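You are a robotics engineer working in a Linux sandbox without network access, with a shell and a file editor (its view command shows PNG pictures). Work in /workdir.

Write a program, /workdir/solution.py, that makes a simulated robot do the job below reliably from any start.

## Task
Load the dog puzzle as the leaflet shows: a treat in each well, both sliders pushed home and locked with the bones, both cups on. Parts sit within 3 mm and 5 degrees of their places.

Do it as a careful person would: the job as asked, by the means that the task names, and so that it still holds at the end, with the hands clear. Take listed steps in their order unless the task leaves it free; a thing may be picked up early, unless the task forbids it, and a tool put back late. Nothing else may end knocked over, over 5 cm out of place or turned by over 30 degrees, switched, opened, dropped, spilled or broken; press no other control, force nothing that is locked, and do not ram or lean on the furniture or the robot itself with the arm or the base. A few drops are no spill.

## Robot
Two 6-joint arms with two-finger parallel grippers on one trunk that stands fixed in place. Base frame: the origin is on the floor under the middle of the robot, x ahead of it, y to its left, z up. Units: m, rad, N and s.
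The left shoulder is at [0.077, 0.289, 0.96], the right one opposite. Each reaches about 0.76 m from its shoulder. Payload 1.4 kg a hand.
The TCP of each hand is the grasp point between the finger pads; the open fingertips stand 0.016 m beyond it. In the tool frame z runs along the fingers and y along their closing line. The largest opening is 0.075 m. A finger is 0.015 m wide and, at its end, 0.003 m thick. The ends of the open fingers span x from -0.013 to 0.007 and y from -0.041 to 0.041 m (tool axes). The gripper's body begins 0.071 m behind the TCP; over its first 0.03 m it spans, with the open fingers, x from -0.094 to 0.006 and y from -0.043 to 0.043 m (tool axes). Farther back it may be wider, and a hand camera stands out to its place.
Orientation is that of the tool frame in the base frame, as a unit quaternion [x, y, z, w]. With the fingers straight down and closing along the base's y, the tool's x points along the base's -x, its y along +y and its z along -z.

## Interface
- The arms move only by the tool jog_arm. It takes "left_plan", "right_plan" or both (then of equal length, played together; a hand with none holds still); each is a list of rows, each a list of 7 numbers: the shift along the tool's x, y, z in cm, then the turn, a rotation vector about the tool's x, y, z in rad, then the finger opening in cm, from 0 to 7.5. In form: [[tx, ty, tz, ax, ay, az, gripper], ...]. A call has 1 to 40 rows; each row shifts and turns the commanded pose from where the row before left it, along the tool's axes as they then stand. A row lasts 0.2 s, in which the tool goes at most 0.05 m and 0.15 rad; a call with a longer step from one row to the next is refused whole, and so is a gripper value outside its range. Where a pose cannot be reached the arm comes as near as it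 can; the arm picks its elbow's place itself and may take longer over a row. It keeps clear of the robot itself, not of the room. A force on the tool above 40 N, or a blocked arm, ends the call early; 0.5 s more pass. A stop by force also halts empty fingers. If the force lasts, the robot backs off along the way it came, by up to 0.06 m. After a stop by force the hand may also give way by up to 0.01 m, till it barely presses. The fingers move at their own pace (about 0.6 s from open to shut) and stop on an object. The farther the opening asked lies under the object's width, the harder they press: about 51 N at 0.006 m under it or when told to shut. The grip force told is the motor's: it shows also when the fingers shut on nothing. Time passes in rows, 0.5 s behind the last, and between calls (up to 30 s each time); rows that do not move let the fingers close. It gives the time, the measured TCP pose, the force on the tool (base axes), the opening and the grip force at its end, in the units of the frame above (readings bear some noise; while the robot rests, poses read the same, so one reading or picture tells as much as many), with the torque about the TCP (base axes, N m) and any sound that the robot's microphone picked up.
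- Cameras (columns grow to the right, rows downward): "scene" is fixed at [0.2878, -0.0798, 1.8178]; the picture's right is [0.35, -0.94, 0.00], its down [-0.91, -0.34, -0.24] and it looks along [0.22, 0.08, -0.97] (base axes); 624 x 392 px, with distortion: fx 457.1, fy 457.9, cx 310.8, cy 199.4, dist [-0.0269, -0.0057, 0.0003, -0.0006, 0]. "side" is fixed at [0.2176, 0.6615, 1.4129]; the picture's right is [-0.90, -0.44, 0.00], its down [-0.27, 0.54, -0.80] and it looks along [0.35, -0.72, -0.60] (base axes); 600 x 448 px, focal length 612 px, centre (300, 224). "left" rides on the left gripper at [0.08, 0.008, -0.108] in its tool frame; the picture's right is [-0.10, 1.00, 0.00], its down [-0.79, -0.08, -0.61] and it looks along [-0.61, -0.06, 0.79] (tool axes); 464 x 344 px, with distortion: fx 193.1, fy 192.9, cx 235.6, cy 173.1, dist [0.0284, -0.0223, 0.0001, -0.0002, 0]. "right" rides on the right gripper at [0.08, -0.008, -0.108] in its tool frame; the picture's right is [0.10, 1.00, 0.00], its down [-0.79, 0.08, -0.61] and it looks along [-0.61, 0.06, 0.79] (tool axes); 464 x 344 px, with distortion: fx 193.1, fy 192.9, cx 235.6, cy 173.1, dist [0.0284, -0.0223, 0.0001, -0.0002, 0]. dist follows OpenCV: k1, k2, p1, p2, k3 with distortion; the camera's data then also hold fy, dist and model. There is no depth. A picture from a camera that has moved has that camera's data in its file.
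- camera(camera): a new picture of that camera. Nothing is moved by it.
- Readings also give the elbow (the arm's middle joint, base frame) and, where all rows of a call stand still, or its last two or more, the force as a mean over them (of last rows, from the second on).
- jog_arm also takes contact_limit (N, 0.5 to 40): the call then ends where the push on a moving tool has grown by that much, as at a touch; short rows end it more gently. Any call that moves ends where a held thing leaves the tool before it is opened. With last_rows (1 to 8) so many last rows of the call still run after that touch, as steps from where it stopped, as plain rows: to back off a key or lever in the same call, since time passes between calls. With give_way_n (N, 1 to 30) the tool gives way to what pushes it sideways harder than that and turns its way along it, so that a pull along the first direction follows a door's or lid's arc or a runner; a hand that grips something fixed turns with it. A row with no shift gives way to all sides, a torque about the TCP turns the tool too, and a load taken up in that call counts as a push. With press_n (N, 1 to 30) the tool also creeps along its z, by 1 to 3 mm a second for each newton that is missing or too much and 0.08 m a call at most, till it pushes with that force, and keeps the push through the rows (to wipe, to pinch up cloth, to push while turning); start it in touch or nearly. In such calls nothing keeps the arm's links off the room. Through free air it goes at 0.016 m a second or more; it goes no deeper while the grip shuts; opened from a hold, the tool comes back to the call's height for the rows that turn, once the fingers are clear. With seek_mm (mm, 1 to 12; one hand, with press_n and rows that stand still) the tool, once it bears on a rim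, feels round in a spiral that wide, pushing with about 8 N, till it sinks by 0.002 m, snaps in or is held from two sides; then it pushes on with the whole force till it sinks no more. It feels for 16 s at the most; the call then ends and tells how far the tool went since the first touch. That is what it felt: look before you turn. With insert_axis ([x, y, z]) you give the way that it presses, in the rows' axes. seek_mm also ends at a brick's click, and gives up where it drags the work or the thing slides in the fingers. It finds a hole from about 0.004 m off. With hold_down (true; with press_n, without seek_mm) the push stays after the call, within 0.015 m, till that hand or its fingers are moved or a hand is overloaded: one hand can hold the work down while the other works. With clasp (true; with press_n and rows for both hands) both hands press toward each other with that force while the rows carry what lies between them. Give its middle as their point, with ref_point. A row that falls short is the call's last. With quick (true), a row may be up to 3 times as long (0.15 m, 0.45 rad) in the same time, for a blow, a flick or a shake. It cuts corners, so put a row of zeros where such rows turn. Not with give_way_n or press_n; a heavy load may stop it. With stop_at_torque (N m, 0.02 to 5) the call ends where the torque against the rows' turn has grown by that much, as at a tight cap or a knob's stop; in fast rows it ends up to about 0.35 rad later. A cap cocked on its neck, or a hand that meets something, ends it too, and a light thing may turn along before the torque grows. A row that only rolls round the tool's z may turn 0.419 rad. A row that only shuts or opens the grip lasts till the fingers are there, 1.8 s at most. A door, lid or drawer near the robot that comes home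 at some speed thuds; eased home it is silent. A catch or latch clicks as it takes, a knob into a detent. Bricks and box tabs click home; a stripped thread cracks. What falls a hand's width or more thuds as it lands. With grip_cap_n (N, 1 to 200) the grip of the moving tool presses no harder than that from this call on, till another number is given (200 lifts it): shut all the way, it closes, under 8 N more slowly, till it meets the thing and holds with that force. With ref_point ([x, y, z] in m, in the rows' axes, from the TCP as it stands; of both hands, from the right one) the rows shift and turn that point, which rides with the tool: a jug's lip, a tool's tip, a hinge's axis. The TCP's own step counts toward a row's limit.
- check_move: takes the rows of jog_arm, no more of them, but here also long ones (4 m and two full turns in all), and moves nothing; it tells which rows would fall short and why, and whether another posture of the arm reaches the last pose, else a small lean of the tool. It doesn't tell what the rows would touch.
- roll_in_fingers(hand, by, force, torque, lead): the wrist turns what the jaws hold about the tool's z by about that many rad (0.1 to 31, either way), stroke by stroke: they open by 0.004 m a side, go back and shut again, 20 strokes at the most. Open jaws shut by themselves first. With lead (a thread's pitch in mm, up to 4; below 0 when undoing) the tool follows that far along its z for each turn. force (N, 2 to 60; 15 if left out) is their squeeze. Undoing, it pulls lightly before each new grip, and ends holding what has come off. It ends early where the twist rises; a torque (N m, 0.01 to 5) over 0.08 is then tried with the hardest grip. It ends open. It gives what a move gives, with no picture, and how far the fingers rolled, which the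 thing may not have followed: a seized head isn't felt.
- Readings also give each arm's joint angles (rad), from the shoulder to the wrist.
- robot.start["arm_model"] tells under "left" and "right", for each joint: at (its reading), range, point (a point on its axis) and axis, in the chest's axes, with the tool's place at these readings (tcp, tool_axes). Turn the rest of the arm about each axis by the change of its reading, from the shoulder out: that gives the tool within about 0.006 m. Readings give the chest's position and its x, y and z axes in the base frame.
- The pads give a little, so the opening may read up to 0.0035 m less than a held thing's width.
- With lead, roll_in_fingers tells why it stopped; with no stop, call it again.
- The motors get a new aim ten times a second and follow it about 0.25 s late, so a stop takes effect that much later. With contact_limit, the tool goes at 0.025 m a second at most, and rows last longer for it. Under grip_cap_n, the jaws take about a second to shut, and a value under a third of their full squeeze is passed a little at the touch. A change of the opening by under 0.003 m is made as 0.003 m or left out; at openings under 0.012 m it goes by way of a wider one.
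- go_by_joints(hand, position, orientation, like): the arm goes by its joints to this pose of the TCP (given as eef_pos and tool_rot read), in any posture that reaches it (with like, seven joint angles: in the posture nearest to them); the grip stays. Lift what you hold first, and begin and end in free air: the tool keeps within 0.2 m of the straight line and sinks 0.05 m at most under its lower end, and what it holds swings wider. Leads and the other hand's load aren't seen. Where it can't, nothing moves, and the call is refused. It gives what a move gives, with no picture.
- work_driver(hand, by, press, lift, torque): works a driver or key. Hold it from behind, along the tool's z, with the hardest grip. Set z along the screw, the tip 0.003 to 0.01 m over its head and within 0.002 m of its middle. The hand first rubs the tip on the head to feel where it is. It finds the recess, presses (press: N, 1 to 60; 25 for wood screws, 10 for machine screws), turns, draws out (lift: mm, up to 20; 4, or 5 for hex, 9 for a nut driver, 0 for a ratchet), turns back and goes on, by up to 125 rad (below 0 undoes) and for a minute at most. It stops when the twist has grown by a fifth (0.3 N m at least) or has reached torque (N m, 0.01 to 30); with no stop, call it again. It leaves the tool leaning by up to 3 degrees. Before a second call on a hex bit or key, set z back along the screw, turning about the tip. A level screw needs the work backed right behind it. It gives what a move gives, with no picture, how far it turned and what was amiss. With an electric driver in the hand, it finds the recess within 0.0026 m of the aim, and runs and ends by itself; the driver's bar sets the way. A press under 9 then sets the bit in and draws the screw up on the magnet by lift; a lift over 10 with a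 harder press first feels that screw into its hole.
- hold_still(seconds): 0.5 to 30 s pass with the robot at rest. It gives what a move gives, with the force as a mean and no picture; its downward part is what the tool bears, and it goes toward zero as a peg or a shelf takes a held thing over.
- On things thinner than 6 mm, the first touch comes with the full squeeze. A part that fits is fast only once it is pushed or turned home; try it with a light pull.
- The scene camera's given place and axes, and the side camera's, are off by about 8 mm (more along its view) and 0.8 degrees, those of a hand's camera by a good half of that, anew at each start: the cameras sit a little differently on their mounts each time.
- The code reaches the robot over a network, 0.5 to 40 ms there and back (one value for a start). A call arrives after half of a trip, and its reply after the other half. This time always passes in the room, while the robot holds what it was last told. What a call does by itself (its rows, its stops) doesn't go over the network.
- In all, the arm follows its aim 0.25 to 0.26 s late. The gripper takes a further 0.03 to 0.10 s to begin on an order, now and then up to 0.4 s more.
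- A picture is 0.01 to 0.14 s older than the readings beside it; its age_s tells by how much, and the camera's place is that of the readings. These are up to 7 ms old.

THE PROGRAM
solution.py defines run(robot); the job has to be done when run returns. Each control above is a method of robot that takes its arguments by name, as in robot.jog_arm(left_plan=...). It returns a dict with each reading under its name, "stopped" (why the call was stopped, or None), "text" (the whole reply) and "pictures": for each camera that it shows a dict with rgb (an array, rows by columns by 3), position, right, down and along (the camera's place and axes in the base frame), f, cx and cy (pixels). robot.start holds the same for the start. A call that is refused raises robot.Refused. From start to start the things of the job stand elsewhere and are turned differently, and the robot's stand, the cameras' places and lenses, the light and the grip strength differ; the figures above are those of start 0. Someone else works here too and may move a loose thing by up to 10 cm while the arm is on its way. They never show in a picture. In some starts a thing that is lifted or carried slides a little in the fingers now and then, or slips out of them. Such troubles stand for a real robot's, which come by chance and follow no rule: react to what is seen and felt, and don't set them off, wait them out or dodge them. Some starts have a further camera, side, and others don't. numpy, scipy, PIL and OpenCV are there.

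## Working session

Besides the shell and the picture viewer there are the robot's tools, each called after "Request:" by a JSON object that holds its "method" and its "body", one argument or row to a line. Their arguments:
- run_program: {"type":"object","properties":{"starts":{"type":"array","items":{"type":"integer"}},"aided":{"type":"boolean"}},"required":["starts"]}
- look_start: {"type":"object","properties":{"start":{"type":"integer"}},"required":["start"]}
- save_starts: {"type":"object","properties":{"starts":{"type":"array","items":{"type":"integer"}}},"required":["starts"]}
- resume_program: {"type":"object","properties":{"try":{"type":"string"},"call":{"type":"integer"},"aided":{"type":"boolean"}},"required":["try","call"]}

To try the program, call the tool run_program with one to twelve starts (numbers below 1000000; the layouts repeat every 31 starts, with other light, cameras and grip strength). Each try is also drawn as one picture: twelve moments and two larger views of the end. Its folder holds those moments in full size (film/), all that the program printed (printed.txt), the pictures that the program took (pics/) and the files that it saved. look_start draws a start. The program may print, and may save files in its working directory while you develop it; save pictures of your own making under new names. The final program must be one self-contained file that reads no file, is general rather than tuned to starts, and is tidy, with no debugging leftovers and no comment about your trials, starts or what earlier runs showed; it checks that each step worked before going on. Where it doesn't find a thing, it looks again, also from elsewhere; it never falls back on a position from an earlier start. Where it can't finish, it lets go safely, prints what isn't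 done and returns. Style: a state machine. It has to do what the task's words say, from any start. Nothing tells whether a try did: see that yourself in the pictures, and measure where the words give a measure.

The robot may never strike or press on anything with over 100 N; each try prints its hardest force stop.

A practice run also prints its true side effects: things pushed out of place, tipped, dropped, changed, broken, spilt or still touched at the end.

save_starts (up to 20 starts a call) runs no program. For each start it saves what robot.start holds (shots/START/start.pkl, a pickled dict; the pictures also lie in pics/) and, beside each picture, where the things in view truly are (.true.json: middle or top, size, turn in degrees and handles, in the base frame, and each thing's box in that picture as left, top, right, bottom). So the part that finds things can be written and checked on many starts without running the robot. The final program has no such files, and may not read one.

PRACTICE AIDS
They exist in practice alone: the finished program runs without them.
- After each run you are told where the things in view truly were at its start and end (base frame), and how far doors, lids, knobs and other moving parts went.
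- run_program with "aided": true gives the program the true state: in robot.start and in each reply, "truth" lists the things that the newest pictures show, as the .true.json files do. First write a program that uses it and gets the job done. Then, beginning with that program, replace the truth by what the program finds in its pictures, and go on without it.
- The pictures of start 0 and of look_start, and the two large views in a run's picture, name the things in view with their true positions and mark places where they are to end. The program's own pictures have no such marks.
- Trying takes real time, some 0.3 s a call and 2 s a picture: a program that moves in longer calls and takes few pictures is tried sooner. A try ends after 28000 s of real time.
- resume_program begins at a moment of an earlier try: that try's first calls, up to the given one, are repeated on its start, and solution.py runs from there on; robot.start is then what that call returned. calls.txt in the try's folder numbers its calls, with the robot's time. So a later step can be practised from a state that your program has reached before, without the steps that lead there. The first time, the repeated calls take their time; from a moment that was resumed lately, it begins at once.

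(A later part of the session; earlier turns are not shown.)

```bash
cd /workdir && cat src/60_world.py src/70_plan.py
```

```text
# ---------------------------------------------------------------- what lies where

REGION_MIDDLE, REGION_HALF = np.array([0.54, 0.04]), np.array([0.36, 0.58])
MAP_CELL = 5 * MM
HOME_X = END_X - 25.5
NEARBY = [shift(6 * MM * x, 6 * MM * y, 0) for x, y in ((0, 0), (1, 0), (-1, 0), (0, 1), (0, -1))]


@dataclass(eq=False)
class Thing:
    kind: Kind
    pose: np.ndarray
    score: float = 1.0


@dataclass(eq=False)
class Slot:
    """A part's place. Poses are in the board's frame, and heights are those of the part's foot."""
    name: str
    kind: Kind
    entry: np.ndarray           # where the part is set down
    home: np.ndarray            # where it is to end
    rim: float                  # where it would first bear if it missed
    part: np.ndarray = None     # where it was last seen, once it is in
    done: bool = False

    def misfit(self, part, floor):
        """How far a part is from lying level on the floor of this slot's recess; up to 1 is as good as none."""
        x, y, _ = (part - self.home)[:3, 3]
        if self.kind is TREAT:
            return np.hypot(x, y) / (8 * MM)
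        yaw = wrap(yaw_of(part), self.kind.period) if self.kind.period else 0
        return max(np.hypot(0 if self.kind is SLIDER else x, y) / (2.6 * MM), (part[2, 3] - floor) / (3 * MM),
                   tilt_of(part) / (4.2 * DEG), abs(yaw) / (3.6 * DEG))

    def seats(self, part):
        return self.misfit(part, self.home[2, 3]) < 1

    def at_home(self, part):
        return self.seats(part) and gap_between(part, self.home) < (2.0 if self.kind in (TREAT, SLIDER) else 3.0) * MM


def board_slots():
    """All places, in the leaflet's order."""
    rows = [("treat in channel well", TREAT, WELL_X, WELL_X, CHANNEL_Y, WELL_FLOOR, CHANNEL_FLOOR),
            ("treat in cup well", TREAT, SEAT_X, SEAT_X, SEAT_Y, CUP_WELL_FLOOR, SEAT_FLOOR),
            ("slider", SLIDER, (ENTRY_X + LIP_X) / 2, HOME_X, CHANNEL_Y, CHANNEL_FLOOR, 0),
            ("bone", BONE, HOLE_X, HOLE_X, CHANNEL_Y, HOLE_FLOOR, CHANNEL_FLOOR),
            ("cup", CUP, SEAT_X, SEAT_X, SEAT_Y, SEAT_FLOOR, 0)]
    return [Slot(f"{end} {name}", kind, *(flat(sign * x * MM, y * MM, z * MM) for x in (entry_x, home_x)), rim * MM)
            for name, kind, entry_x, home_x, y, z, rim in rows for sign, end in ((-1, "left"), (1, "right"))]


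def gap_between(a, b):
    return norm((a - b)[:2, 3])


def overlap(a, b):
    return gap_between(a.pose, b.pose) < 0.9 * (a.kind.foot + b.kind.foot)


def map_value(image, points):
    cells = np.round((points[..., :2] - REGION_MIDDLE + REGION_HALF) / MAP_CELL).astype(int)
    cells = np.clip(cells, 0, np.array(image.shape[::-1]) - 1)
    return image[cells[..., 1], cells[..., 0]]


class World:
    def __init__(self, belief):
        self.belief = belief
        self.slots = board_slots()
        self.loose = []
        self.snags = []                             # poses of the tool at which no part could be taken
        self.tray = None
        self.clutter = np.zeros((2, 2), np.float32)  # a map of the heights to keep above
        self.bare = np.zeros((2, 2), np.float32)     # a map of how far the free table top extends

    def things(self, skip=None):
        board = self.belief.board()
        placed = [Thing(slot.kind, board @ slot.part) for slot in self.slots if slot.part is not None and slot is not skip]
        return placed + [thing for thing in self.loose if thing is not skip]

    def blockers(self, picture, skip=None):
        return [planes for thing in self.things(skip) if thing.kind is not TREAT
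                for planes in bodies(thing.kind, inv(picture.camera) @ thing.pose)]

    def from_board(self, points):
        return box_distance(carry(inv(self.belief.board()), points), BOARD_HALF, 17 * MM)

    def from_tray(self, points):
        if self.tray is None:
            return np.ones(np.shape(points)[:-1])
        return box_distance(carry(inv(self.tray), points), TRAY_HALF, 15 * MM)

    def standing(self, kind, frame):
        """The pose in which a part would stand level there."""
        board, place = self.belief.board(), frame[:3, 3]
        on_board = board[2, 3] + board_height(carry(inv(board), place), kind.foot - 3 * MM)
        return flat(*place[:2], max(on_board, TABLE_Z + TRAY_FLOOR * (self.from_tray(place) < 0)), yaw_of(frame))

    def ceiling(self):
        """A height above the board and all parts."""
        tops = [carry(thing.pose, thing.kind.corners)[:, 2].max() for thing in self.things()]
        return max(tops + [TABLE_Z + TRAY_FLOOR + CUP.height]) + 14 * MM

    def clearance(self, points, skip=None):
        """The distance of each point from the board, the tray's rim, the parts and the room under them."""
        beside = np.abs(self.from_tray(points) + 3 * MM) - 3 * MM
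        gap = np.minimum(board_distance(carry(inv(self.belief.board()), points)),
                         prism_distance(beside, points[..., 2] - TABLE_Z - TRAY_RIM))
        for thing in self.things(skip):
            x, y, _ = thing.pose[:3, 3]
            near = np.hypot(points[:, 0] - x, points[:, 1] - y) < thing.kind.radius + 0.012 + 0.05 * tilt_of(thing.pose)
            for planes in thing.kind.planes:
                planes = planes @ inv(thing.pose)
                planes = planes[planes[:, 2] > -0.3]
                gap[near] = np.minimum(gap[near], (points[near] @ planes[:, :3].T + planes[:, 3]).max(-1))
        return gap

    def map_table(self, picture):
        """Find the tray, and take all else that is large and not the table's wood for a heap to keep off."""
        rgb, valid, places = picture.from_above(REGION_MIDDLE, REGION_HALF, TABLE_Z + 5 * MM, MAP_CELL)
        wood = like_wood(rgb) > 0.5
        metal = np.maximum(like_metal(rgb), 0.5 * ~wood) * (self.from_board(places) > 0)
        score, tray = match_rectangle(metal, valid, places, TRAY_HALF, MAP_CELL)
        if score > 0.5:
            self.tray = tray

        def depth(mask, *steps):
            mask = mask.astype(np.uint8)
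            for operation, size in steps:
                mask = cv2.morphologyEx(mask, operation, cv2.getStructuringElement(cv2.MORPH_ELLIPSE, (size, size)))
            return MAP_CELL * cv2.distanceTransform(mask, cv2.DIST_L2, 5)

        known = (self.from_board(places) < 0.025) | (self.from_tray(places) < 0.01)
        self.clutter = np.minimum(2 * depth(valid & ~wood & ~known, (cv2.MORPH_CLOSE, 3), (cv2.MORPH_OPEN, 14)), 0.27)
        self.bare = depth(valid & (wood | known), (cv2.MORPH_CLOSE, 3))

    def candidates(self, picture, middle, half, cell, on_board=False):
        """What looks like an upright part, without those that overlap a likelier one."""
        floor = TABLE_Z + (BOARD_HEIGHT - 2 * MM if on_board else TRAY_FLOOR / 2)
        found = [Thing(kind, self.standing(kind, place), score) for kind in KINDS
                 for score, place in peaks(*match_face(picture, kind, middle, half, floor, cell), floor, 0.5, 1.6 * kind.radius)
                 if (self.from_board(place[:3, 3]) < 5 * MM) == on_board and map_value(self.clutter, place[:3, 3]) < 0.03]
        kept = []
        for thing in sorted(found, key=lambda thing: 0.35 * (thing.kind is TREAT) - thing.score):
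            if all(gap_between(thing.pose, other.pose) > 0.8 * (thing.kind.radius + other.kind.radius) for other in kept):
                kept.append(thing)
        return kept

    def fit_standing(self, picture, kind, guesses, skip, lean=0.1 * DEG, rise=0.1 * MM):
        """The best fit of a part from some guesses, first close by and then farther off."""
        others = self.blockers(picture, skip)
        sigma = [lean, lean, 10 * DEG if kind.period else 1e-4, 8 * MM, 8 * MM, rise]
        starts = ([(guess, (5, 3, 2, 2)) for guess in guesses]
                  + [(near @ guess, (12, 9, 6, 4, 3, 2)) for near in NEARBY for guess in guesses])
        return best_fit(fit_part(picture, kind, inv(picture.camera) @ guess, reaches, sigma, others=others)
                        for guess, reaches in starts)

    def track(self, picture, thing, least=LIKELY):
        """Fit a loose part anew in a hand's picture. Tells whether it is there."""
        face = carry(inv(picture.camera) @ thing.pose, thing.kind.face[:, :3])
        if picture.shows(face, self.blockers(picture, thing)).mean() < 0.3:
            return False
        fit = self.fit_standing(picture, thing.kind, [self.standing(thing.kind, thing.pose)], thing)
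        if fit.merit < SURE:
            leaning = self.fit_standing(picture, thing.kind, [thing.pose], thing, 6 * DEG, 3 * MM)
            fit = leaning if leaning.merit > fit.merit + 0.15 else fit
        if fit.merit < least:
            return False
        thing.pose, thing.score = picture.camera @ fit.seen, max(thing.score, 0.8)
        return True

    def scan(self, picture, middle, half, on_board=False):
        """Put right what is known of the loose parts round a place. Gives those that the picture shows."""
        found = [thing for thing in self.loose
                 if norm(thing.pose[:2, 3] - middle) < half + 0.05 and self.track(picture, thing)]
        placed = [thing for thing in self.things() if thing not in self.loose]
        for new in self.candidates(picture, middle, (half, half), 1.25 * MM, on_board):
            if not any(overlap(new, old) for old in found + placed) and self.track(picture, new, 0.42):
                self.loose = [old for old in self.loose if old in found or not overlap(new, old)] + [new]
                found.append(new)
        return found

    def find_in_slot(self, picture, slot):
        """The merit and the pose of the part in a slot. A treat is too small for its height to be seen."""
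        board = self.belief.board()
        guesses = [board @ flat(*slot.part[:2, 3], slot.home[2, 3]), board @ slot.home]
        guesses += [board @ between(slot.entry, slot.home, k / 4) for k in range(4) if slot.kind is SLIDER]
        fit = self.fit_standing(picture, slot.kind, guesses, slot)
        if slot.kind is not TREAT:
            leaning = self.fit_standing(picture, slot.kind, [picture.camera @ fit.seen] + guesses, slot, 4 * DEG, 2 * MM)
            fit = leaning if leaning.merit > fit.merit + 0.1 else fit
        return fit.merit, inv(board) @ picture.camera @ fit.seen


# ---------------------------------------------------------------- choosing arm, grasp and way

YAWS = np.arange(36) * 10 * DEG
TILTS = np.array([-7, 0, 7, 14, 21, 28, 35, 42, 48, 54]) * DEG
LOOSE_GRIP = 16 * MM            # how much wider than a part the fingers come down on it
LEAN = 6.5 * DEG                # how far a part is tipped on its way in
RELAY_COST = 3.0
BLOCKED_COST = 14.0
OPEN_HAND, SHUT_HAND = hand_points(WIDE_OPEN), hand_points(0)


def closing_points(width):
    """Points of the hand as it comes down on a part, and of the fingertips on their way to it."""
    tips = [points[points[:, 2] > 5 * MM] for points in (hand_points(width), hand_points(width + LOOSE_GRIP / 2))]
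    return np.vstack([hand_points(width + LOOSE_GRIP), *tips])


class Hold:
    """The ways to take a kind of part: the tool in the part's frame, for every yaw and forward tilt."""

    def __init__(self, kind, tips, width, force, release):
        self.force = force
        self.release = release * MM     # how much the fingers open to let go
        matrices = about(2, YAWS)[:, None] @ about(1, -TILTS) @ DOWNWARD
        heights = (tips + 5.9 * np.cos(TILTS) + 6.7 * np.abs(np.sin(TILTS))) * MM
        self.grasps = pose(matrices, heights[:, None] * UP - matrices @ PAD)
        self.widths = np.full(len(YAWS), width * MM)
        self.costs = np.zeros((len(YAWS), 1))
        self.turns = np.where(wrap(YAWS + 0.01, kind.period or YAWS[1]) ** 2 < 0.001, 0, np.inf)
        if kind is BONE:
            # A finger would wedge in its waist, so it is taken end to end, or across the nearer end.
            askew = np.abs(wrap(YAWS, np.pi))
            across = askew < 45 * DEG
            self.grasps[across, :, 0, 3] -= 16.5 * MM * np.sign(np.cos(YAWS[across, None]))
            self.widths = (32 * np.sin(askew) * ~across + 11 * np.cos(askew) + 13) * MM
            self.costs = np.array([2, 2.5, 4, *[np.inf] * 3, 3, 1.5, 1.2, 0])[np.round(askew / YAWS[1]).astype(int), None]
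        self.leaving = np.stack([hand_points(width + self.release) for width in self.widths])[:, None]
        self.taking = np.stack([closing_points(width) for width in self.widths])[:, None]


HOLDS = {TREAT: Hold(TREAT, 2.5, 23, 6, 6), SLIDER: Hold(SLIDER, 13.5, 16.8, 35, 9),
         BONE: Hold(BONE, 32.0, 45, 35, 5), CUP: Hold(CUP, 34.0, 18.4, 35, 9)}


@dataclass
class Plan:
    cost: float
    arm: Arm
    thing: Thing
    grasp: np.ndarray
    width: float
    aside: bool                 # whether the part is only taken out of the way


@dataclass
class Berth:
    """Somewhere to put a part down: a slot, or a free spot on the way to one."""
    frame: np.ndarray
    costs: np.ndarray           # for each turn of the part
    slot: Slot = None


def slant_of(tools):
    return np.arccos(np.clip(-tools[..., 2, 2], -1, 1))


def stance_costs(world, arm, tools, points, skip=None):
    """How awkward each pose of the tool is: stretched, tilted or near other things."""
    lifted = tools.copy()
    lifted[..., 2, 3] = np.maximum(tools[..., 2, 3], world.ceiling() + 0.04)
    joints = arm.joints_for(tools)
    fine = (joint_room(joints) > 0.12) & arm.reaches(lifted, 0.08)
    joints, tools, points = joints[fine], tools[fine], np.broadcast_to(points, fine.shape + points.shape[-2:])[fine]
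    placed = points @ tools[:, :3, :3].transpose(0, 2, 1) + tools[:, None, :3, 3]
    low, gap = placed[..., 2] < world.ceiling() - 4 * MM, np.ones(placed.shape[:-1])
    gap[low] = world.clearance(placed[low], skip)
    gap = gap.min(-1)
    heap = map_value(world.clutter, placed)
    inside = ((TABLE_Z + heap + 0.02 - placed[..., 2]) * (heap > 0)).max(-1)
    grazing = (TABLE_Z + 14 * MM - placed[..., 2]) * (points[..., 2] < -0.05)
    costs = np.full(fine.shape, np.inf)
    costs[fine] = ((slant_of(tools) / (28 * DEG)) ** 2 + 3 * ramp(-joints[:, 2], -1.15, -0.5) ** 2
                   + 0.25 * joints[:, 5] ** 2 + 2 * ramp(-gap, -10 * MM, -2 * MM) ** 2
                   + 3000 * np.maximum(2 * MM - gap, 0) + 150 * inside + 500 * grazing.max(-1))
    return costs


def berth_costs(world, arm, berth, tools, points):
    """A part is set into a slot the less surely, the more the tool is tilted."""
    return stance_costs(world, arm, tools, points) + (berth.slot is not None) * (slant_of(tools) / (27 * DEG)) ** 4


def grasp_costs(world, arm, hold, berth):
    """What it costs to bring a part to a berth, for each grasp."""
    costs = berth_costs(world, arm, berth, berth.frame @ hold.grasps, hold.leaving)
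    return np.min([np.roll(costs, -turn, 0) + cost for turn, cost in enumerate(berth.costs)], 0)


def release_pose(slot):
    """Where the part is when the fingers let go of it, in the board's frame."""
    height = {TREAT: slot.rim + 1 * MM, BONE: slot.rim - 9 * MM}.get(slot.kind, slot.entry[2, 3])
    return raised(slot.entry, height - slot.entry[2, 3])


def slot_berths(world, slots):
    return [Berth(world.belief.board() @ release_pose(slot), HOLDS[slot.kind].turns, slot) for slot in slots]


def free_spots(world, kind, count=5):
    """Free places on the table or the tray, near the robot's middle."""
    xs, ys = np.meshgrid(np.arange(0.28, 0.57, 0.02), np.arange(-0.32, 0.33, 0.02))
    places = np.c_[xs.ravel(), ys.ravel(), np.full(xs.size, TABLE_Z)]
    room = np.min([world.from_board(places) - 0.01, np.abs(world.from_tray(places) + 0.004), map_value(world.bare, places)]
                  + [norm(places - thing.pose[:3, 3], axis=1) - thing.kind.radius for thing in world.loose], 0) - kind.radius
    rating = np.minimum(room, 0.035) - 0.12 * norm(places[:, :2] - (0.36, 0), axis=1) + 20 * np.minimum(room - 0.02, 0)
    spots = []
    for _ in range(count):
        spots.append(world.standing(kind, shift(places[rating.argmax()])))
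        rating[norm(places - places[rating.argmax()], axis=1) < 0.07] = -np.inf
    return spots


def spot_berths(world, arms, kind, onward, relay_cost):
    """Free spots, with what it costs to take the part from there to one of the onward berths."""
    hold, berths = HOLDS[kind], []
    rest = {arm: np.min([grasp_costs(world, arm, hold, berth) for berth in onward], 0) if onward else 0 for arm in arms}
    for spot in free_spots(world, kind):
        there = {arm: stance_costs(world, arm, spot @ hold.grasps, hold.taking) for arm in arms}
        costs = [min((np.roll(there[arm], -turn, 0) + hold.costs + rest[arm]).min() for arm in arms)
                 for turn in range(len(YAWS))]
        berths.append(Berth(spot, relay_cost + np.minimum(costs, 100)))
    return berths


def best_plan(world, arms, things, berths, inertia=1.0):
    """The best arm, part and grasp by which to get a part to one of the berths."""
    hold, plans = HOLDS[things[0].kind], []
    for arm in arms:
        rest = hold.costs + np.min([grasp_costs(world, arm, hold, berth) for berth in berths], 0)
        for thing in things:
            tools = thing.pose @ hold.grasps

            def unlike(other):
                return np.minimum(norm(tools[..., :3, :3] - other[:3, :3], axis=(-2, -1)), 0.5) / 0.5

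            costs = (rest + stance_costs(world, arm, tools, hold.taking, thing) + 8 * max(0.7 - thing.score, 0)
                     + inertia * (0.3 * unlike(arm.pose()) + 10 * min(gap_between(thing.pose, arm.pose()), 0.06))
                     + sum(4 - 2.5 * unlike(snag) for snag in world.snags if gap_between(snag, thing.pose) < 0.025))
            yaw, tilt = np.unravel_index(costs.argmin(), costs.shape)
            plans.append(Plan(costs.min(), arm, thing, hold.grasps[yaw, tilt], hold.widths[yaw], berths[0].slot is None))
    return min(plans, key=lambda plan: plan.cost)


def make_way(world, arms, plan, berths):
    """Where a neighbour blocks the planned grasp, a plan to set that neighbour aside."""
    best = plan
    for other in [thing for thing in world.loose if 0 < gap_between(thing.pose, plan.thing.pose) < 0.18]:
        world.loose.remove(other)
        cost_without = best_plan(world, arms, [plan.thing], berths).cost
        world.loose.append(other)
        if cost_without < plan.cost - 4:
            aside = best_plan(world, arms, [other], spot_berths(world, arms, other.kind, [], 0))
            aside.cost += cost_without
            best = min(best, aside, key=lambda plan: plan.cost)
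    return best


def way_in(slot, target, direction, lean):
    """Poses of a part that dips its leading edge into its place, slides up to the wall and is laid level."""
    edge = target[:3, 3] + (slot.kind.pieces[0] @ target[:3, :3].T @ direction).max() * direction
    floor, play = target[2, 3], np.sign(lean) * MM
    steps = [(lean, -3 * play, slot.rim + 5 * MM), (lean, -3 * play, slot.rim - 3 * MM),
             (lean, 3.2 * play, slot.rim - 3.5 * MM), (0, 3.2 * play, slot.rim - 5.5 * MM), (0, play, floor - 2.5 * MM)]
    return [pose(rot(angle * np.cross(UP, direction)), edge + ahead * direction + (height - floor) * UP) @ shift(-edge) @ target
            for angle, ahead, height in steps]


def viewpoint(world, arms, near_arm, place, distance, slant, earlier):
    """An arm and a pose from which its camera looks down on a place at some slant, away from earlier viewpoints."""
    matrices = (about(2, YAWS)[:, None] @ about(1, -TILTS) @ DOWNWARD)[:, :, None]
    sights = np.array([[0.04, 0, distance], [0.015, 0, distance]])
    tools = pose(matrices.repeat(2, 2), place - (matrices @ sights[..., None])[..., 0])
    tools[..., 2, 3] += np.maximum(world.ceiling() + 0.004 - (tools[..., 2, :3] @ OPEN_HAND.T).min(-1) - tools[..., 2, 3], 0)
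    costs = []
    for arm in arms:
        rays = unit((tools @ arm.lens())[..., :3, 3] - place)
        turn = norm(tools[..., :3, :3] - arm.pose()[:3, :3], axis=(-2, -1))
        costs.append(stance_costs(world, arm, tools, OPEN_HAND) + ((np.arccos(rays[..., 2]) - slant) / (18 * DEG)) ** 2
                     + (0.6 * turn if arm is near_arm else 3)
                     + sum(6 * ramp(-norm(rays - unit(eye - place), axis=-1), -0.35, -0.1) for eye in earlier))
    index, *which = np.unravel_index(np.argmin(costs), np.shape(costs))
    return (arms[index], tools[tuple(which)]) if np.min(costs) < 30 else None


def high_road(arm, goal, points, ceiling):
    """Joints for a way to the goal on which the given points of the tool stay above the ceiling."""
    def above(frame):
        return raised(frame, max(0, ceiling - carry(frame, points)[:, 2].min()))

    def outward_of(frame):
        return (frame - arm.base)[:3, 3] * (1, 1, 0)

    start = arm.pose()
    ends = [above(start), above(goal)]
    if gap_between(start, goal) > 0.1:
        radius = np.clip(min(norm(outward_of(end)) for end in ends), 0.36, 0.52)
        drawn_in = [shift(-unit(outward_of(end)) * max(0, norm(outward_of(end)) - radius)) @ end for end in ends]
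        ends[1:1] = [frame for frame in drawn_in if arm.reaches(frame)]
    path = arm.line(start, ends[0])
    corners = arm.joints_for(np.array(ends))
    for first, last in zip(corners, corners[1:]):
        for joints in np.linspace(first, last, int(np.abs(last - first).max() / 0.07) + 2)[1:]:
            path.append(arm.joints_for(above(arm.pose(joints=joints))))
    return path + arm.line(ends[-1], goal)
```

```bash
cd /workdir && cat src/80_job.py
```

```text
# ---------------------------------------------------------------- the job

LOOSE_FIT = [5 * DEG] * 3 + [20 * MM] * 3
SCENE_ERROR = [0.9 * DEG] * 3 + [9 * MM, 9 * MM, 14 * MM]
PARKED = np.array([0.55, 0.0, 1.9, 1.1, 0.0, 0.0])
EMPTY = 8 * MM                  # fingers nearer than this hold nothing
MOST_VISITS = 16                # of one state, with no slot done in between


class State(Enum):
    SURVEY = auto()
    CALIBRATE = auto()
    CHOOSE = auto()
    SEARCH = auto()
    APPROACH = auto()
    GRASP = auto()
    LIFT = auto()
    CARRY = auto()
    SET_DOWN = auto()
    INSERT = auto()
    RELEASE = auto()
    INSPECT = auto()
    PUSH = auto()
    CENTRE = auto()
    REVIEW = auto()
    RECOVER = auto()
    FINISH = auto()
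    DONE = auto()


class Job:
    """The state machine. Each state has a method of its name, which gives the next state."""

    def __init__(self, robot):
        self.robot = robot
        self.belief = Belief()
        self.world = World(self.belief)
        self.arms = [Arm(robot, side, self.belief) for side in ("left", "right")]
        self.arm = None             # the arm that is out over the table
        self.scene_camera = None
        self.calibrated = self.reviewed = self.giving_up = False
        self.board_seen = False     # in the last picture by a hand
        self.plan = None
        self.held = None            # the pose of the held part in the tool's frame
        self.taken = None           # the same, as it was when the part was taken or had last slid
        self.slot = None            # the slot that is being worked on
        self.target = None          # where the held part goes: on the board if to a slot, else in the base frame
        self.last_place = None      # where a part went missing
        self.visits = Counter()

    def run(self, state=State.SURVEY):
        while state is not State.DONE:
            self.visits[state] += 1
            if self.visits[state] > MOST_VISITS:
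                state = State.FINISH
            try:
                state = getattr(self, state.name.lower())()
            except (Trouble, self.robot.Refused) as trouble:
                print(f"{state.name.lower()} ended early: {trouble}")
                state = State.RECOVER

    # ------------------------------------------------------------ moving

    def hanging(self):
        """Points of the hand and of what it holds, in the tool's frame."""
        return OPEN_HAND if self.held is None else np.vstack([OPEN_HAND, carry(self.held, self.plan.thing.kind.corners)])

    def over(self, goal, extra=0.0):
        """The pose above a goal at which the hand and its load clear everything."""
        return raised(goal, self.world.ceiling() + extra - carry(goal, self.hanging())[:, 2].min())

    def rise(self):
        arm = self.arm
        if self.over(arm.pose())[2, 3] > arm.pose()[2, 3]:
            arm.move(self.over(arm.pose(), 3 * MM))
        if not arm.aim_known:
            arm.go_by_joints(arm.joints)

    def travel(self, goal, opening=None):
        self.rise()
        if opening is not None:
            self.arm.opening = opening
        self.arm.follow(high_road(self.arm, goal, self.hanging(), self.world.ceiling()))

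    def park(self):
        if self.arm is not None:
            self.travel(self.arm.pose(joints=PARKED * (-self.arm.mirror, 1, 1, 1, 1, 1)))
        self.arm = None

    def use(self, arm):
        if arm is not self.arm:
            self.park()
        self.arm = arm

    def steer(self, aim, tolerance):
        """Bring the tool to the pose that aim(picture) gives, with a new picture after each move."""
        for _ in range(3):
            goal = aim(self.look())
            if self.arm.is_at(goal, 1.2 * tolerance):
                return
            self.arm.settle(goal, tolerance)

    def stroke(self, starts, ends, costs):
        """Draw the shut fingertips over the board, along the handiest of some strokes."""
        board = self.belief.board()
        costs = [costs + 2 * (arm is not self.arm)
                 + sum(stance_costs(self.world, arm, board @ tools, SHUT_HAND, self.slot) for tools in (starts, ends))
                 for arm in self.arms]
        if np.min(costs) > 3 * BLOCKED_COST:
            raise Trouble(f"no room for the fingers at the {self.slot.name}")
        index, *which = np.unravel_index(np.argmin(costs), np.shape(costs))
        start, end = starts[tuple(which)], ends[tuple(which)]
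        self.use(self.arms[index])
        self.travel(self.over(board @ start), WIDE_OPEN)
        self.look()
        if not self.board_seen or apart(board, self.belief.board())[0] > 4 * MM:
            return
        board = self.belief.board()
        self.arm.grip(0, 10)
        self.arm.move(board @ raised(start, 8 * MM))
        self.arm.move(board @ start, pace=0.004, free=False)
        self.arm.move(board @ end, pace=0.006, free=False)
        if self.slot.kind is SLIDER:
            self.arm.move(board @ between(end, start, 12 * MM / gap_between(start, end)), free=False)
        self.rise()

    # ------------------------------------------------------------ looking

    def look(self):
        """A picture by the working hand. Where it shows the board, it puts the belief right."""
        arm, belief = self.arm, self.belief
        picture = arm.look()
        others = self.world.blockers(picture)
        if self.held is not None:
            others += bodies(self.plan.thing.kind, inv(arm.lens()) @ self.held)

        def predict(state):
            return inv(arm.pose(state) @ arm.lens(state)) @ belief.board(state)

        seen = predict(belief.mean)
        fit = Fit(seen)
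        if picture.shows(carry(seen, BOARD_EDGES[:, :3]), others).sum() > 150:
            fit = fit_board(picture, seen, (6, 4, 3, 2, 2), LOOSE_FIT, others)
            if fit.share < 0.7:
                wide = (18, 14, 10, 7, 5, 3, 2, 2)
                fit = max(fit, fit_board(picture, seen, wide, LOOSE_FIT, others),
                          search_board(picture, belief.board()[:2, 3], (0.3, 0.3), wide, LOOSE_FIT, others),
                          key=lambda fit: fit.agree)
        self.board_seen = fit.agree > 90 and fit.share > 0.55
        if self.board_seen:
            noise = inv(fit.information + np.eye(6)) + np.diag(np.square([0.04 * DEG] * 3 + [0.1 * MM] * 3))
            if not belief.update(predict, fit, noise, 40):
                belief.put_board(picture.camera @ fit.seen)
                belief.loosen(arm.index[WANDER], 0.004)
                belief.update(predict, fit, noise)
        picture.camera, picture.board = arm.pose() @ arm.lens(), belief.board()
        return picture

    def look_at(self, place, distance, slant, earlier=()):
        """A picture of a place from above, or None where no hand gets there."""
        holding = self.held is not None
        found = viewpoint(self.world, [self.arm] if holding else self.arms, self.arm, place, distance, slant, earlier)
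        if found is None:
            return None
        self.use(found[0])
        self.travel(found[1], None if holding else WIDE_OPEN)
        return self.look()

    def check_hold(self, picture):
        """See that the part is still in the fingers, and fit it anew, for it may have slid."""
        if self.arm.read("opening") < EMPTY:
            raise Trouble("the fingers are empty")
        lens, kind = self.arm.lens(), self.plan.thing.kind
        anchor, spins = inv(lens) @ shift(PAD), bool(kind.period)

        def fit_from(slip, *sigma):
            guess = anchor @ from_twist(slip) @ shift(-PAD) @ self.taken
            return fit_part(picture, kind, guess, (5, 3, 2, 2), np.repeat([DEG, MM], 3) * sigma, anchor)

        fit = fit_from(np.zeros(6), 0.3, 0.7, 0.3 + 3 * spins, 0.7, 0.5, 0.5)
        if fit.merit < SURE:
            steps = [step for step in np.diag([0, 0.2, 0.2 * spins, 4 * MM, 0, 4 * MM]) if step.any()]
            slid = best_fit(fit_from(slip, 1, 4, 0.5 + 6 * spins, 2, 0.7, 1.5)
                            for slip in [np.zeros(6)] + [sign * step for sign in (1, -1, 2, -2) for step in steps])
            if slid.merit > fit.merit + 0.15:
                fit, self.taken = slid, lens @ slid.seen
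        if fit.merit > LIKELY:
            self.held = lens @ fit.seen

    # ------------------------------------------------------------ what is next

    def open_slots(self):
        """The slots that the leaflet's present step still lacks."""
        todo = [slot for slot in self.world.slots if not slot.done]
        return [slot for slot in todo if slot.kind is todo[0].kind]

    def berths(self, kind, aside=False):
        """Where a part may go next. Going by way of the table costs more each time."""
        slots = [] if aside else slot_berths(self.world, self.open_slots())
        return slots + spot_berths(self.world, self.arms, kind, slots, RELAY_COST * (1 + self.visits[State.SET_DOWN]))

    # ------------------------------------------------------------ the states

    def survey(self):
        """With the hands out of the way, find the board, the tray and the parts in the scene camera's picture."""
        for arm in self.arms:
            if not self.calibrated or arm is self.arm:
                self.arm = arm
                self.park()
        world, picture = self.world, Picture(self.robot.camera(camera="scene")["pictures"]["scene"])
        if self.scene_camera is not None:
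            picture.camera = self.scene_camera
        level = [0.2 * DEG, 0.2 * DEG, 5 * DEG, 20 * MM, 20 * MM, 0.2 * MM if self.scene_camera is not None else 10 * MM]
        fit = search_board(picture, REGION_MIDDLE, REGION_HALF, (6, 4, 3, 2), level)
        if fit.agree < 150:
            return State.SURVEY
        board = picture.camera @ fit.seen
        distance, angle = apart(board, self.belief.board())
        if not self.calibrated:
            self.belief.put_board(board)
            return State.CALIBRATE
        if self.scene_camera is None:
            board = self.belief.board()
            fit = fit_board(picture, fit.seen, (3, 2, 2), SCENE_ERROR, anchor=np.eye(4), prior=inv(picture.told) @ board)
            picture.camera = self.scene_camera = board @ inv(fit.seen)
        elif distance > 4 * MM or angle > 2 * DEG:
            self.belief.put_board(board)
        world.map_table(picture)
        world.loose = ([thing for thing in world.loose if world.from_board(thing.pose[:3, 3]) < 0]
                       + world.candidates(picture, REGION_MIDDLE, REGION_HALF, 1.6 * MM))
        return State.CHOOSE

    def calibrate(self):
        """Each hand looks at the board from several sides, which shows how its readings are off."""
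        stances = [(0, 15, 0, 0.15), (70, 5, 8, 0.11), (0, 30, -10, 0.10), (-70, 5, -8, 0.11), (0, 0, 10, 0.09)]
        for arm in reversed(self.arms):
            self.use(arm)
            for roll, tilt, sway, height in stances:
                middle = self.belief.board()[:3, 3]
                out = (middle - arm.base[:3, 3]) * (1, 1, 0)
                matrix = (about(2, np.arctan2(out[1], out[0])) @ about(1, -tilt * DEG) @ about(0, sway * DEG)
                          @ about(2, roll * DEG) @ DOWNWARD)
                views = [pose(matrix, middle + height * UP - 0.03 * matrix[:, 0] - back * unit(out))
                         for back in np.arange(0, 0.5, 0.02)]
                view = next((view for view in views if arm.reaches(view, 0.2) and view[0, 3] < 0.55), None)
                if view is None:
                    continue
                self.travel(view, WIDE_OPEN)
                fingers = fit_fingers(self.look(), inv(arm.lens()), arm.read("opening"))
                if fingers.share > 0.6:
                    self.belief.update(lambda state: inv(arm.lens(state)), fingers,
                                       np.diag(np.square([1, 1, 1, 1.5 * MM, 0.5 * MM, 1.5 * MM])), 40)
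        self.calibrated = True
        return State.SURVEY

    def choose(self):
        """Take the next step of the leaflet, with the handiest part, arm and grasp."""
        world, slots = self.world, self.open_slots()
        if not slots:
            return State.FINISH if self.reviewed else State.REVIEW
        if self.giving_up:
            return State.FINISH
        self.slot = next((slot for slot in slots if slot.part is not None), None)
        if self.slot is not None:
            return State.INSPECT
        things = [thing for thing in world.loose if thing.kind is slots[0].kind
                  and (thing.score >= 0.8 or all(gap_between(snag, thing.pose) > 0.025 for snag in world.snags))]
        if not things:
            return State.SEARCH if self.arm is None else State.SURVEY
        berths = self.berths(slots[0].kind)
        self.plan = best_plan(world, self.arms, things, berths)
        if self.plan.cost > BLOCKED_COST:
            self.plan = make_way(world, self.arms, self.plan, berths)
        return State.APPROACH if self.plan.cost < 4 * BLOCKED_COST else State.SEARCH

    def search(self):
        """Look for a missing part with the hands' cameras, from where it was last outwards."""
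        world, kind = self.world, self.open_slots()[0].kind
        first = self.last_place if self.last_place is not None else np.r_[REGION_MIDDLE, TABLE_Z]
        grid = [np.array([x, y, TABLE_Z]) for x in np.arange(0.3, 0.75, 0.13) for y in np.arange(-0.39, 0.45, 0.13)]
        for place in sorted([np.r_[first[:2], TABLE_Z]] + grid, key=lambda place: norm(place - first)):
            picture = None if map_value(world.clutter, place) > 0.06 else self.look_at(place, 0.14, 0)
            if picture is not None and any(thing.kind is kind for on_board in (False, True)
                                           for thing in world.scan(picture, place[:2], 0.09, on_board)):
                return State.CHOOSE
        return State.FINISH

    def approach(self):
        """Go over the part and see that it is where it was, and what stands round it."""
        world, plan = self.world, self.plan
        self.use(plan.arm)
        self.last_place = plan.thing.pose[:3, 3]
        hover = self.over(plan.thing.pose @ plan.grasp, 10 * MM)
        self.travel(hover, WIDE_OPEN)
        same = [thing for thing in world.scan(self.look(), self.last_place[:2], 0.08)
                if thing.kind is plan.thing.kind and norm(thing.pose[:3, 3] - self.last_place) < 0.03]
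        if not same:
            world.snags.append(hover)
            world.loose = [thing for thing in world.loose if thing is not plan.thing]
            return State.SURVEY
        self.plan = plan = best_plan(world, self.arms, same, self.berths(plan.thing.kind, plan.aside), 5)
        distance, angle = apart(hover, self.over(plan.thing.pose @ plan.grasp, 10 * MM))
        if plan.cost > 4 * BLOCKED_COST:
            return State.CHOOSE
        return State.GRASP if plan.arm is self.arm and distance < 0.025 and angle < 25 * DEG else State.APPROACH

    def grasp(self):
        arm, plan, thing = self.arm, self.plan, self.plan.thing
        goal = thing.pose @ plan.grasp

        def aim(picture):
            if not self.world.track(picture, thing) or gap_between(goal, thing.pose @ plan.grasp) > 12 * MM:
                raise Trouble(f"the {thing.kind.name} is not between the fingers")
            return thing.pose @ plan.grasp

        self.world.snags.append(goal)
        arm.grip(plan.width + LOOSE_GRIP)
        arm.lower(self.over(goal), goal)
        self.steer(aim, 1.5 * MM)
        arm.grip(0, HOLDS[thing.kind].force)
        if not EMPTY < arm.read("opening") < plan.width + 4 * MM:
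            arm.grip(plan.width + LOOSE_GRIP)
            raise Trouble(f"the fingers did not close on the {thing.kind.name}")
        self.world.snags.pop()
        self.world.loose.remove(thing)
        self.held = inv(arm.pose()) @ thing.pose
        self.held = self.taken = shift(0, -carry(self.held, carry(plan.grasp, PAD))[1], 0) @ self.held
        return State.LIFT

    def lift(self):
        self.rise()
        self.check_hold(self.look())
        return State.CARRY

    def carry(self):
        """Bring the part over its slot, or over a free spot if it has to be taken anew."""
        world, arm, kind = self.world, self.arm, self.plan.thing.kind
        points, options = hand_points(self.plan.width + HOLDS[kind].release), []
        for berth in self.berths(kind, self.plan.aside):
            frames = berth.frame @ pose(about(2, YAWS))
            costs = berth.costs + berth_costs(world, arm, berth, frames @ inv(self.held), points)
            options.append((costs.min(), berth.slot, frames[costs.argmin()]))
        cost, self.slot, frame = min(options, key=lambda option: option[0])
        if not np.isfinite(cost):
            self.slot, frame = None, world.standing(kind, self.plan.thing.pose)
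        board = self.belief.board()
        self.travel(self.over(frame @ inv(self.held)))
        picture = self.look()
        self.check_hold(picture)
        if self.slot is None:
            self.target = frame
            picture.blockers += bodies(kind, inv(arm.lens()) @ self.held)
            crowded = any(gap_between(frame, thing.pose) < kind.radius + thing.kind.radius
                          for thing in world.scan(picture, frame[:2, 3], 0.06))
            return State.CARRY if crowded or apart(board, self.belief.board())[0] > 10 * MM else State.SET_DOWN
        self.target = inv(board) @ frame
        if not self.board_seen:
            self.look_at(board[:3, 3], 0.14, 0)
            return State.CARRY
        return State.CARRY if apart(frame, self.belief.board() @ self.target)[0] > 6 * MM else State.INSERT

    def set_down(self):
        goal = self.target @ inv(self.held)
        self.arm.move(raised(goal, 8 * MM))
        self.arm.move(raised(goal, -3 * MM), pace=0.004, free=False)
        return State.RELEASE

    def insert(self):
        """Lower the part into its slot, and see that it went in."""
        arm, slot, tries = self.arm, self.slot, self.visits[State.INSERT] - 1

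        def tool(part):
            return self.belief.board() @ part @ inv(self.held)

        def aim(picture):
            self.check_hold(picture)
            if not self.board_seen or norm(arm.miss(tool(steps[0]))) > 15 * MM:
                raise Trouble(f"the slot is not under the {slot.kind.name}")
            return tool(steps[0])

        steps = [self.target]
        if slot.kind is not TREAT:
            closing = unit((self.target @ inv(self.held))[:3, 1] * (1, 1, 0))
            directions = [closing, -closing, np.cross(UP, closing), np.cross(closing, UP)]
            if slot.kind is SLIDER:
                directions = [unit(np.array([-0.45 * np.sign(slot.home[0, 3]), side, 0])) for side in (1, -1)]
            lean = 0 if slot.kind is BONE and not tries else LEAN
            ways = [way_in(slot, self.target, direction, lean) for direction in directions]
            costs = stance_costs(self.world, arm, tool(np.array(ways)[:, 2]), hand_points(arm.read("opening")))
            order = np.argsort(costs + 3 * (np.arange(len(ways)) > 1))
            steps = ways[order[tries % max(1, (costs < costs.min() + 10).sum())]]
        arm.lower(tool(steps[0]))
        self.steer(aim, (1.0 if slot.kind is TREAT else 1.3) * MM)
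        if slot.kind is TREAT:
            return State.RELEASE
        for step in steps[1:]:
            arm.move(tool(step), pace=0.003, free=False)
        self.check_hold(self.look())
        if slot.misfit(inv(self.belief.board()) @ arm.pose() @ self.held, self.target[2, 3]) < 1.5:
            return State.RELEASE
        self.plan.aside = tries % 3 == 2
        return State.LIFT

    def release(self):
        arm, thing = self.arm, self.plan.thing
        arm.grip(max(arm.read("opening"), self.plan.width) + HOLDS[thing.kind].release)
        thing.pose, self.held = arm.pose() @ self.held, None
        self.last_place = thing.pose[:3, 3]
        if self.slot is None:
            thing.pose = self.world.standing(thing.kind, thing.pose)
            self.world.loose.append(thing)
        else:
            self.slot.part = self.slot.entry
        self.rise()
        return State.CHOOSE

    def inspect(self):
        """See how the part lies in its slot; where in doubt, from other sides too."""
        slot, sightings, eyes = self.slot, [], []
        while len(eyes) < 3:
            place = carry(self.belief.board() @ slot.part, 0.6 * slot.kind.height * UP)
            picture = self.look_at(place, 0.07, 0 if slot.kind is TREAT else 30 * DEG, eyes)
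            if picture is None:
                break
            eyes.append(picture.camera[:3, 3])
            merit, part = self.world.find_in_slot(picture, slot)
            if self.board_seen and merit > LIKELY:
                sightings.append((merit + 0.3 * slot.seats(part), part))
                if slot.seats(part) or len(sightings) > 1:
                    break
        slot.part = max(sightings, key=lambda sighting: sighting[0])[1] if sightings else None
        if slot.part is None:
            return State.SURVEY
        if not slot.seats(slot.part):
            self.world.loose.append(Thing(slot.kind, self.belief.board() @ slot.part))
            slot.part = None
        elif slot.at_home(slot.part) or self.visits[State.CENTRE] > 4:
            slot.done = True
            self.visits.clear()
        else:
            return State.PUSH if slot.kind is SLIDER else State.CENTRE
        return State.CHOOSE

    def push(self):
        """Slide the slider home with the fingertips behind its knob, a little harder at each try."""
        slot, tools = self.slot, HOLDS[SLIDER].grasps
        way = unit((slot.home - slot.entry)[:3, 3])
        points = SHUT_HAND @ np.swapaxes(tools[..., :3, :3], -1, -2) + tools[..., None, :3, 3]
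        ahead = np.where(points[..., 2] < SLIDER.height + 2 * MM, points @ way, 0).max(-1)
        touching = pose(about(2, 0 * ahead), -(ahead[..., None] + KNOB_RADIUS) * way) @ tools
        start = flat(slot.part[0, 3], *slot.home[1:3, 3]) @ shift(-8 * MM * way)
        end = slot.home @ shift(min(1 + 4 * self.visits[State.PUSH], 16) * MM * way)
        self.stroke(start @ touching, end @ touching, (ahead / (8 * MM)) ** 2)
        slot.part = slot.home
        return State.INSPECT

    def centre(self):
        """Draw a treat to the middle of its well with the fingertips on its top."""
        slot = self.slot
        tools = raised(HOLDS[TREAT].grasps, TREAT.height - 6 * MM)
        start, end = shift(slot.part[:3, 3]), slot.home @ shift(1.2 * MM * unit((slot.home - slot.part)[:3, 3]))
        self.stroke(start @ tools, end @ tools, 0)
        return State.INSPECT

    def review(self):
        """Have everything that can still be seen inspected once more."""
        self.reviewed = True
        for slot in self.world.slots:
            slot.done = slot.kind is TREAT
        return State.CHOOSE

    def recover(self):
        if self.arm is None:
            return State.SURVEY
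        if self.held is not None and self.arm.read("opening") > EMPTY:
            return State.LIFT
        if self.held is not None:
            self.last_place, self.held = self.arm.pose()[:3, 3], None
        self.rise()
        return State.SURVEY

    def finish(self):
        """Put down what is still held, take the hand away and tell how things stand."""
        first, self.giving_up = not self.giving_up, True
        if self.held is not None and first:
            self.plan.aside = True
            self.visits.clear()
            return State.LIFT
        with suppress(Trouble, self.robot.Refused):
            if self.held is not None:
                self.target = self.world.standing(self.plan.thing.kind, self.arm.pose() @ self.held)
                self.slot = None
                self.set_down()
                self.release()
            self.park()
        missing = [slot.name for slot in self.world.slots if not slot.done]
        print("Not done: " + ", ".join(missing) if missing else "The puzzle is loaded.")
        return State.DONE


def run(robot):
    Job(robot).run()
```

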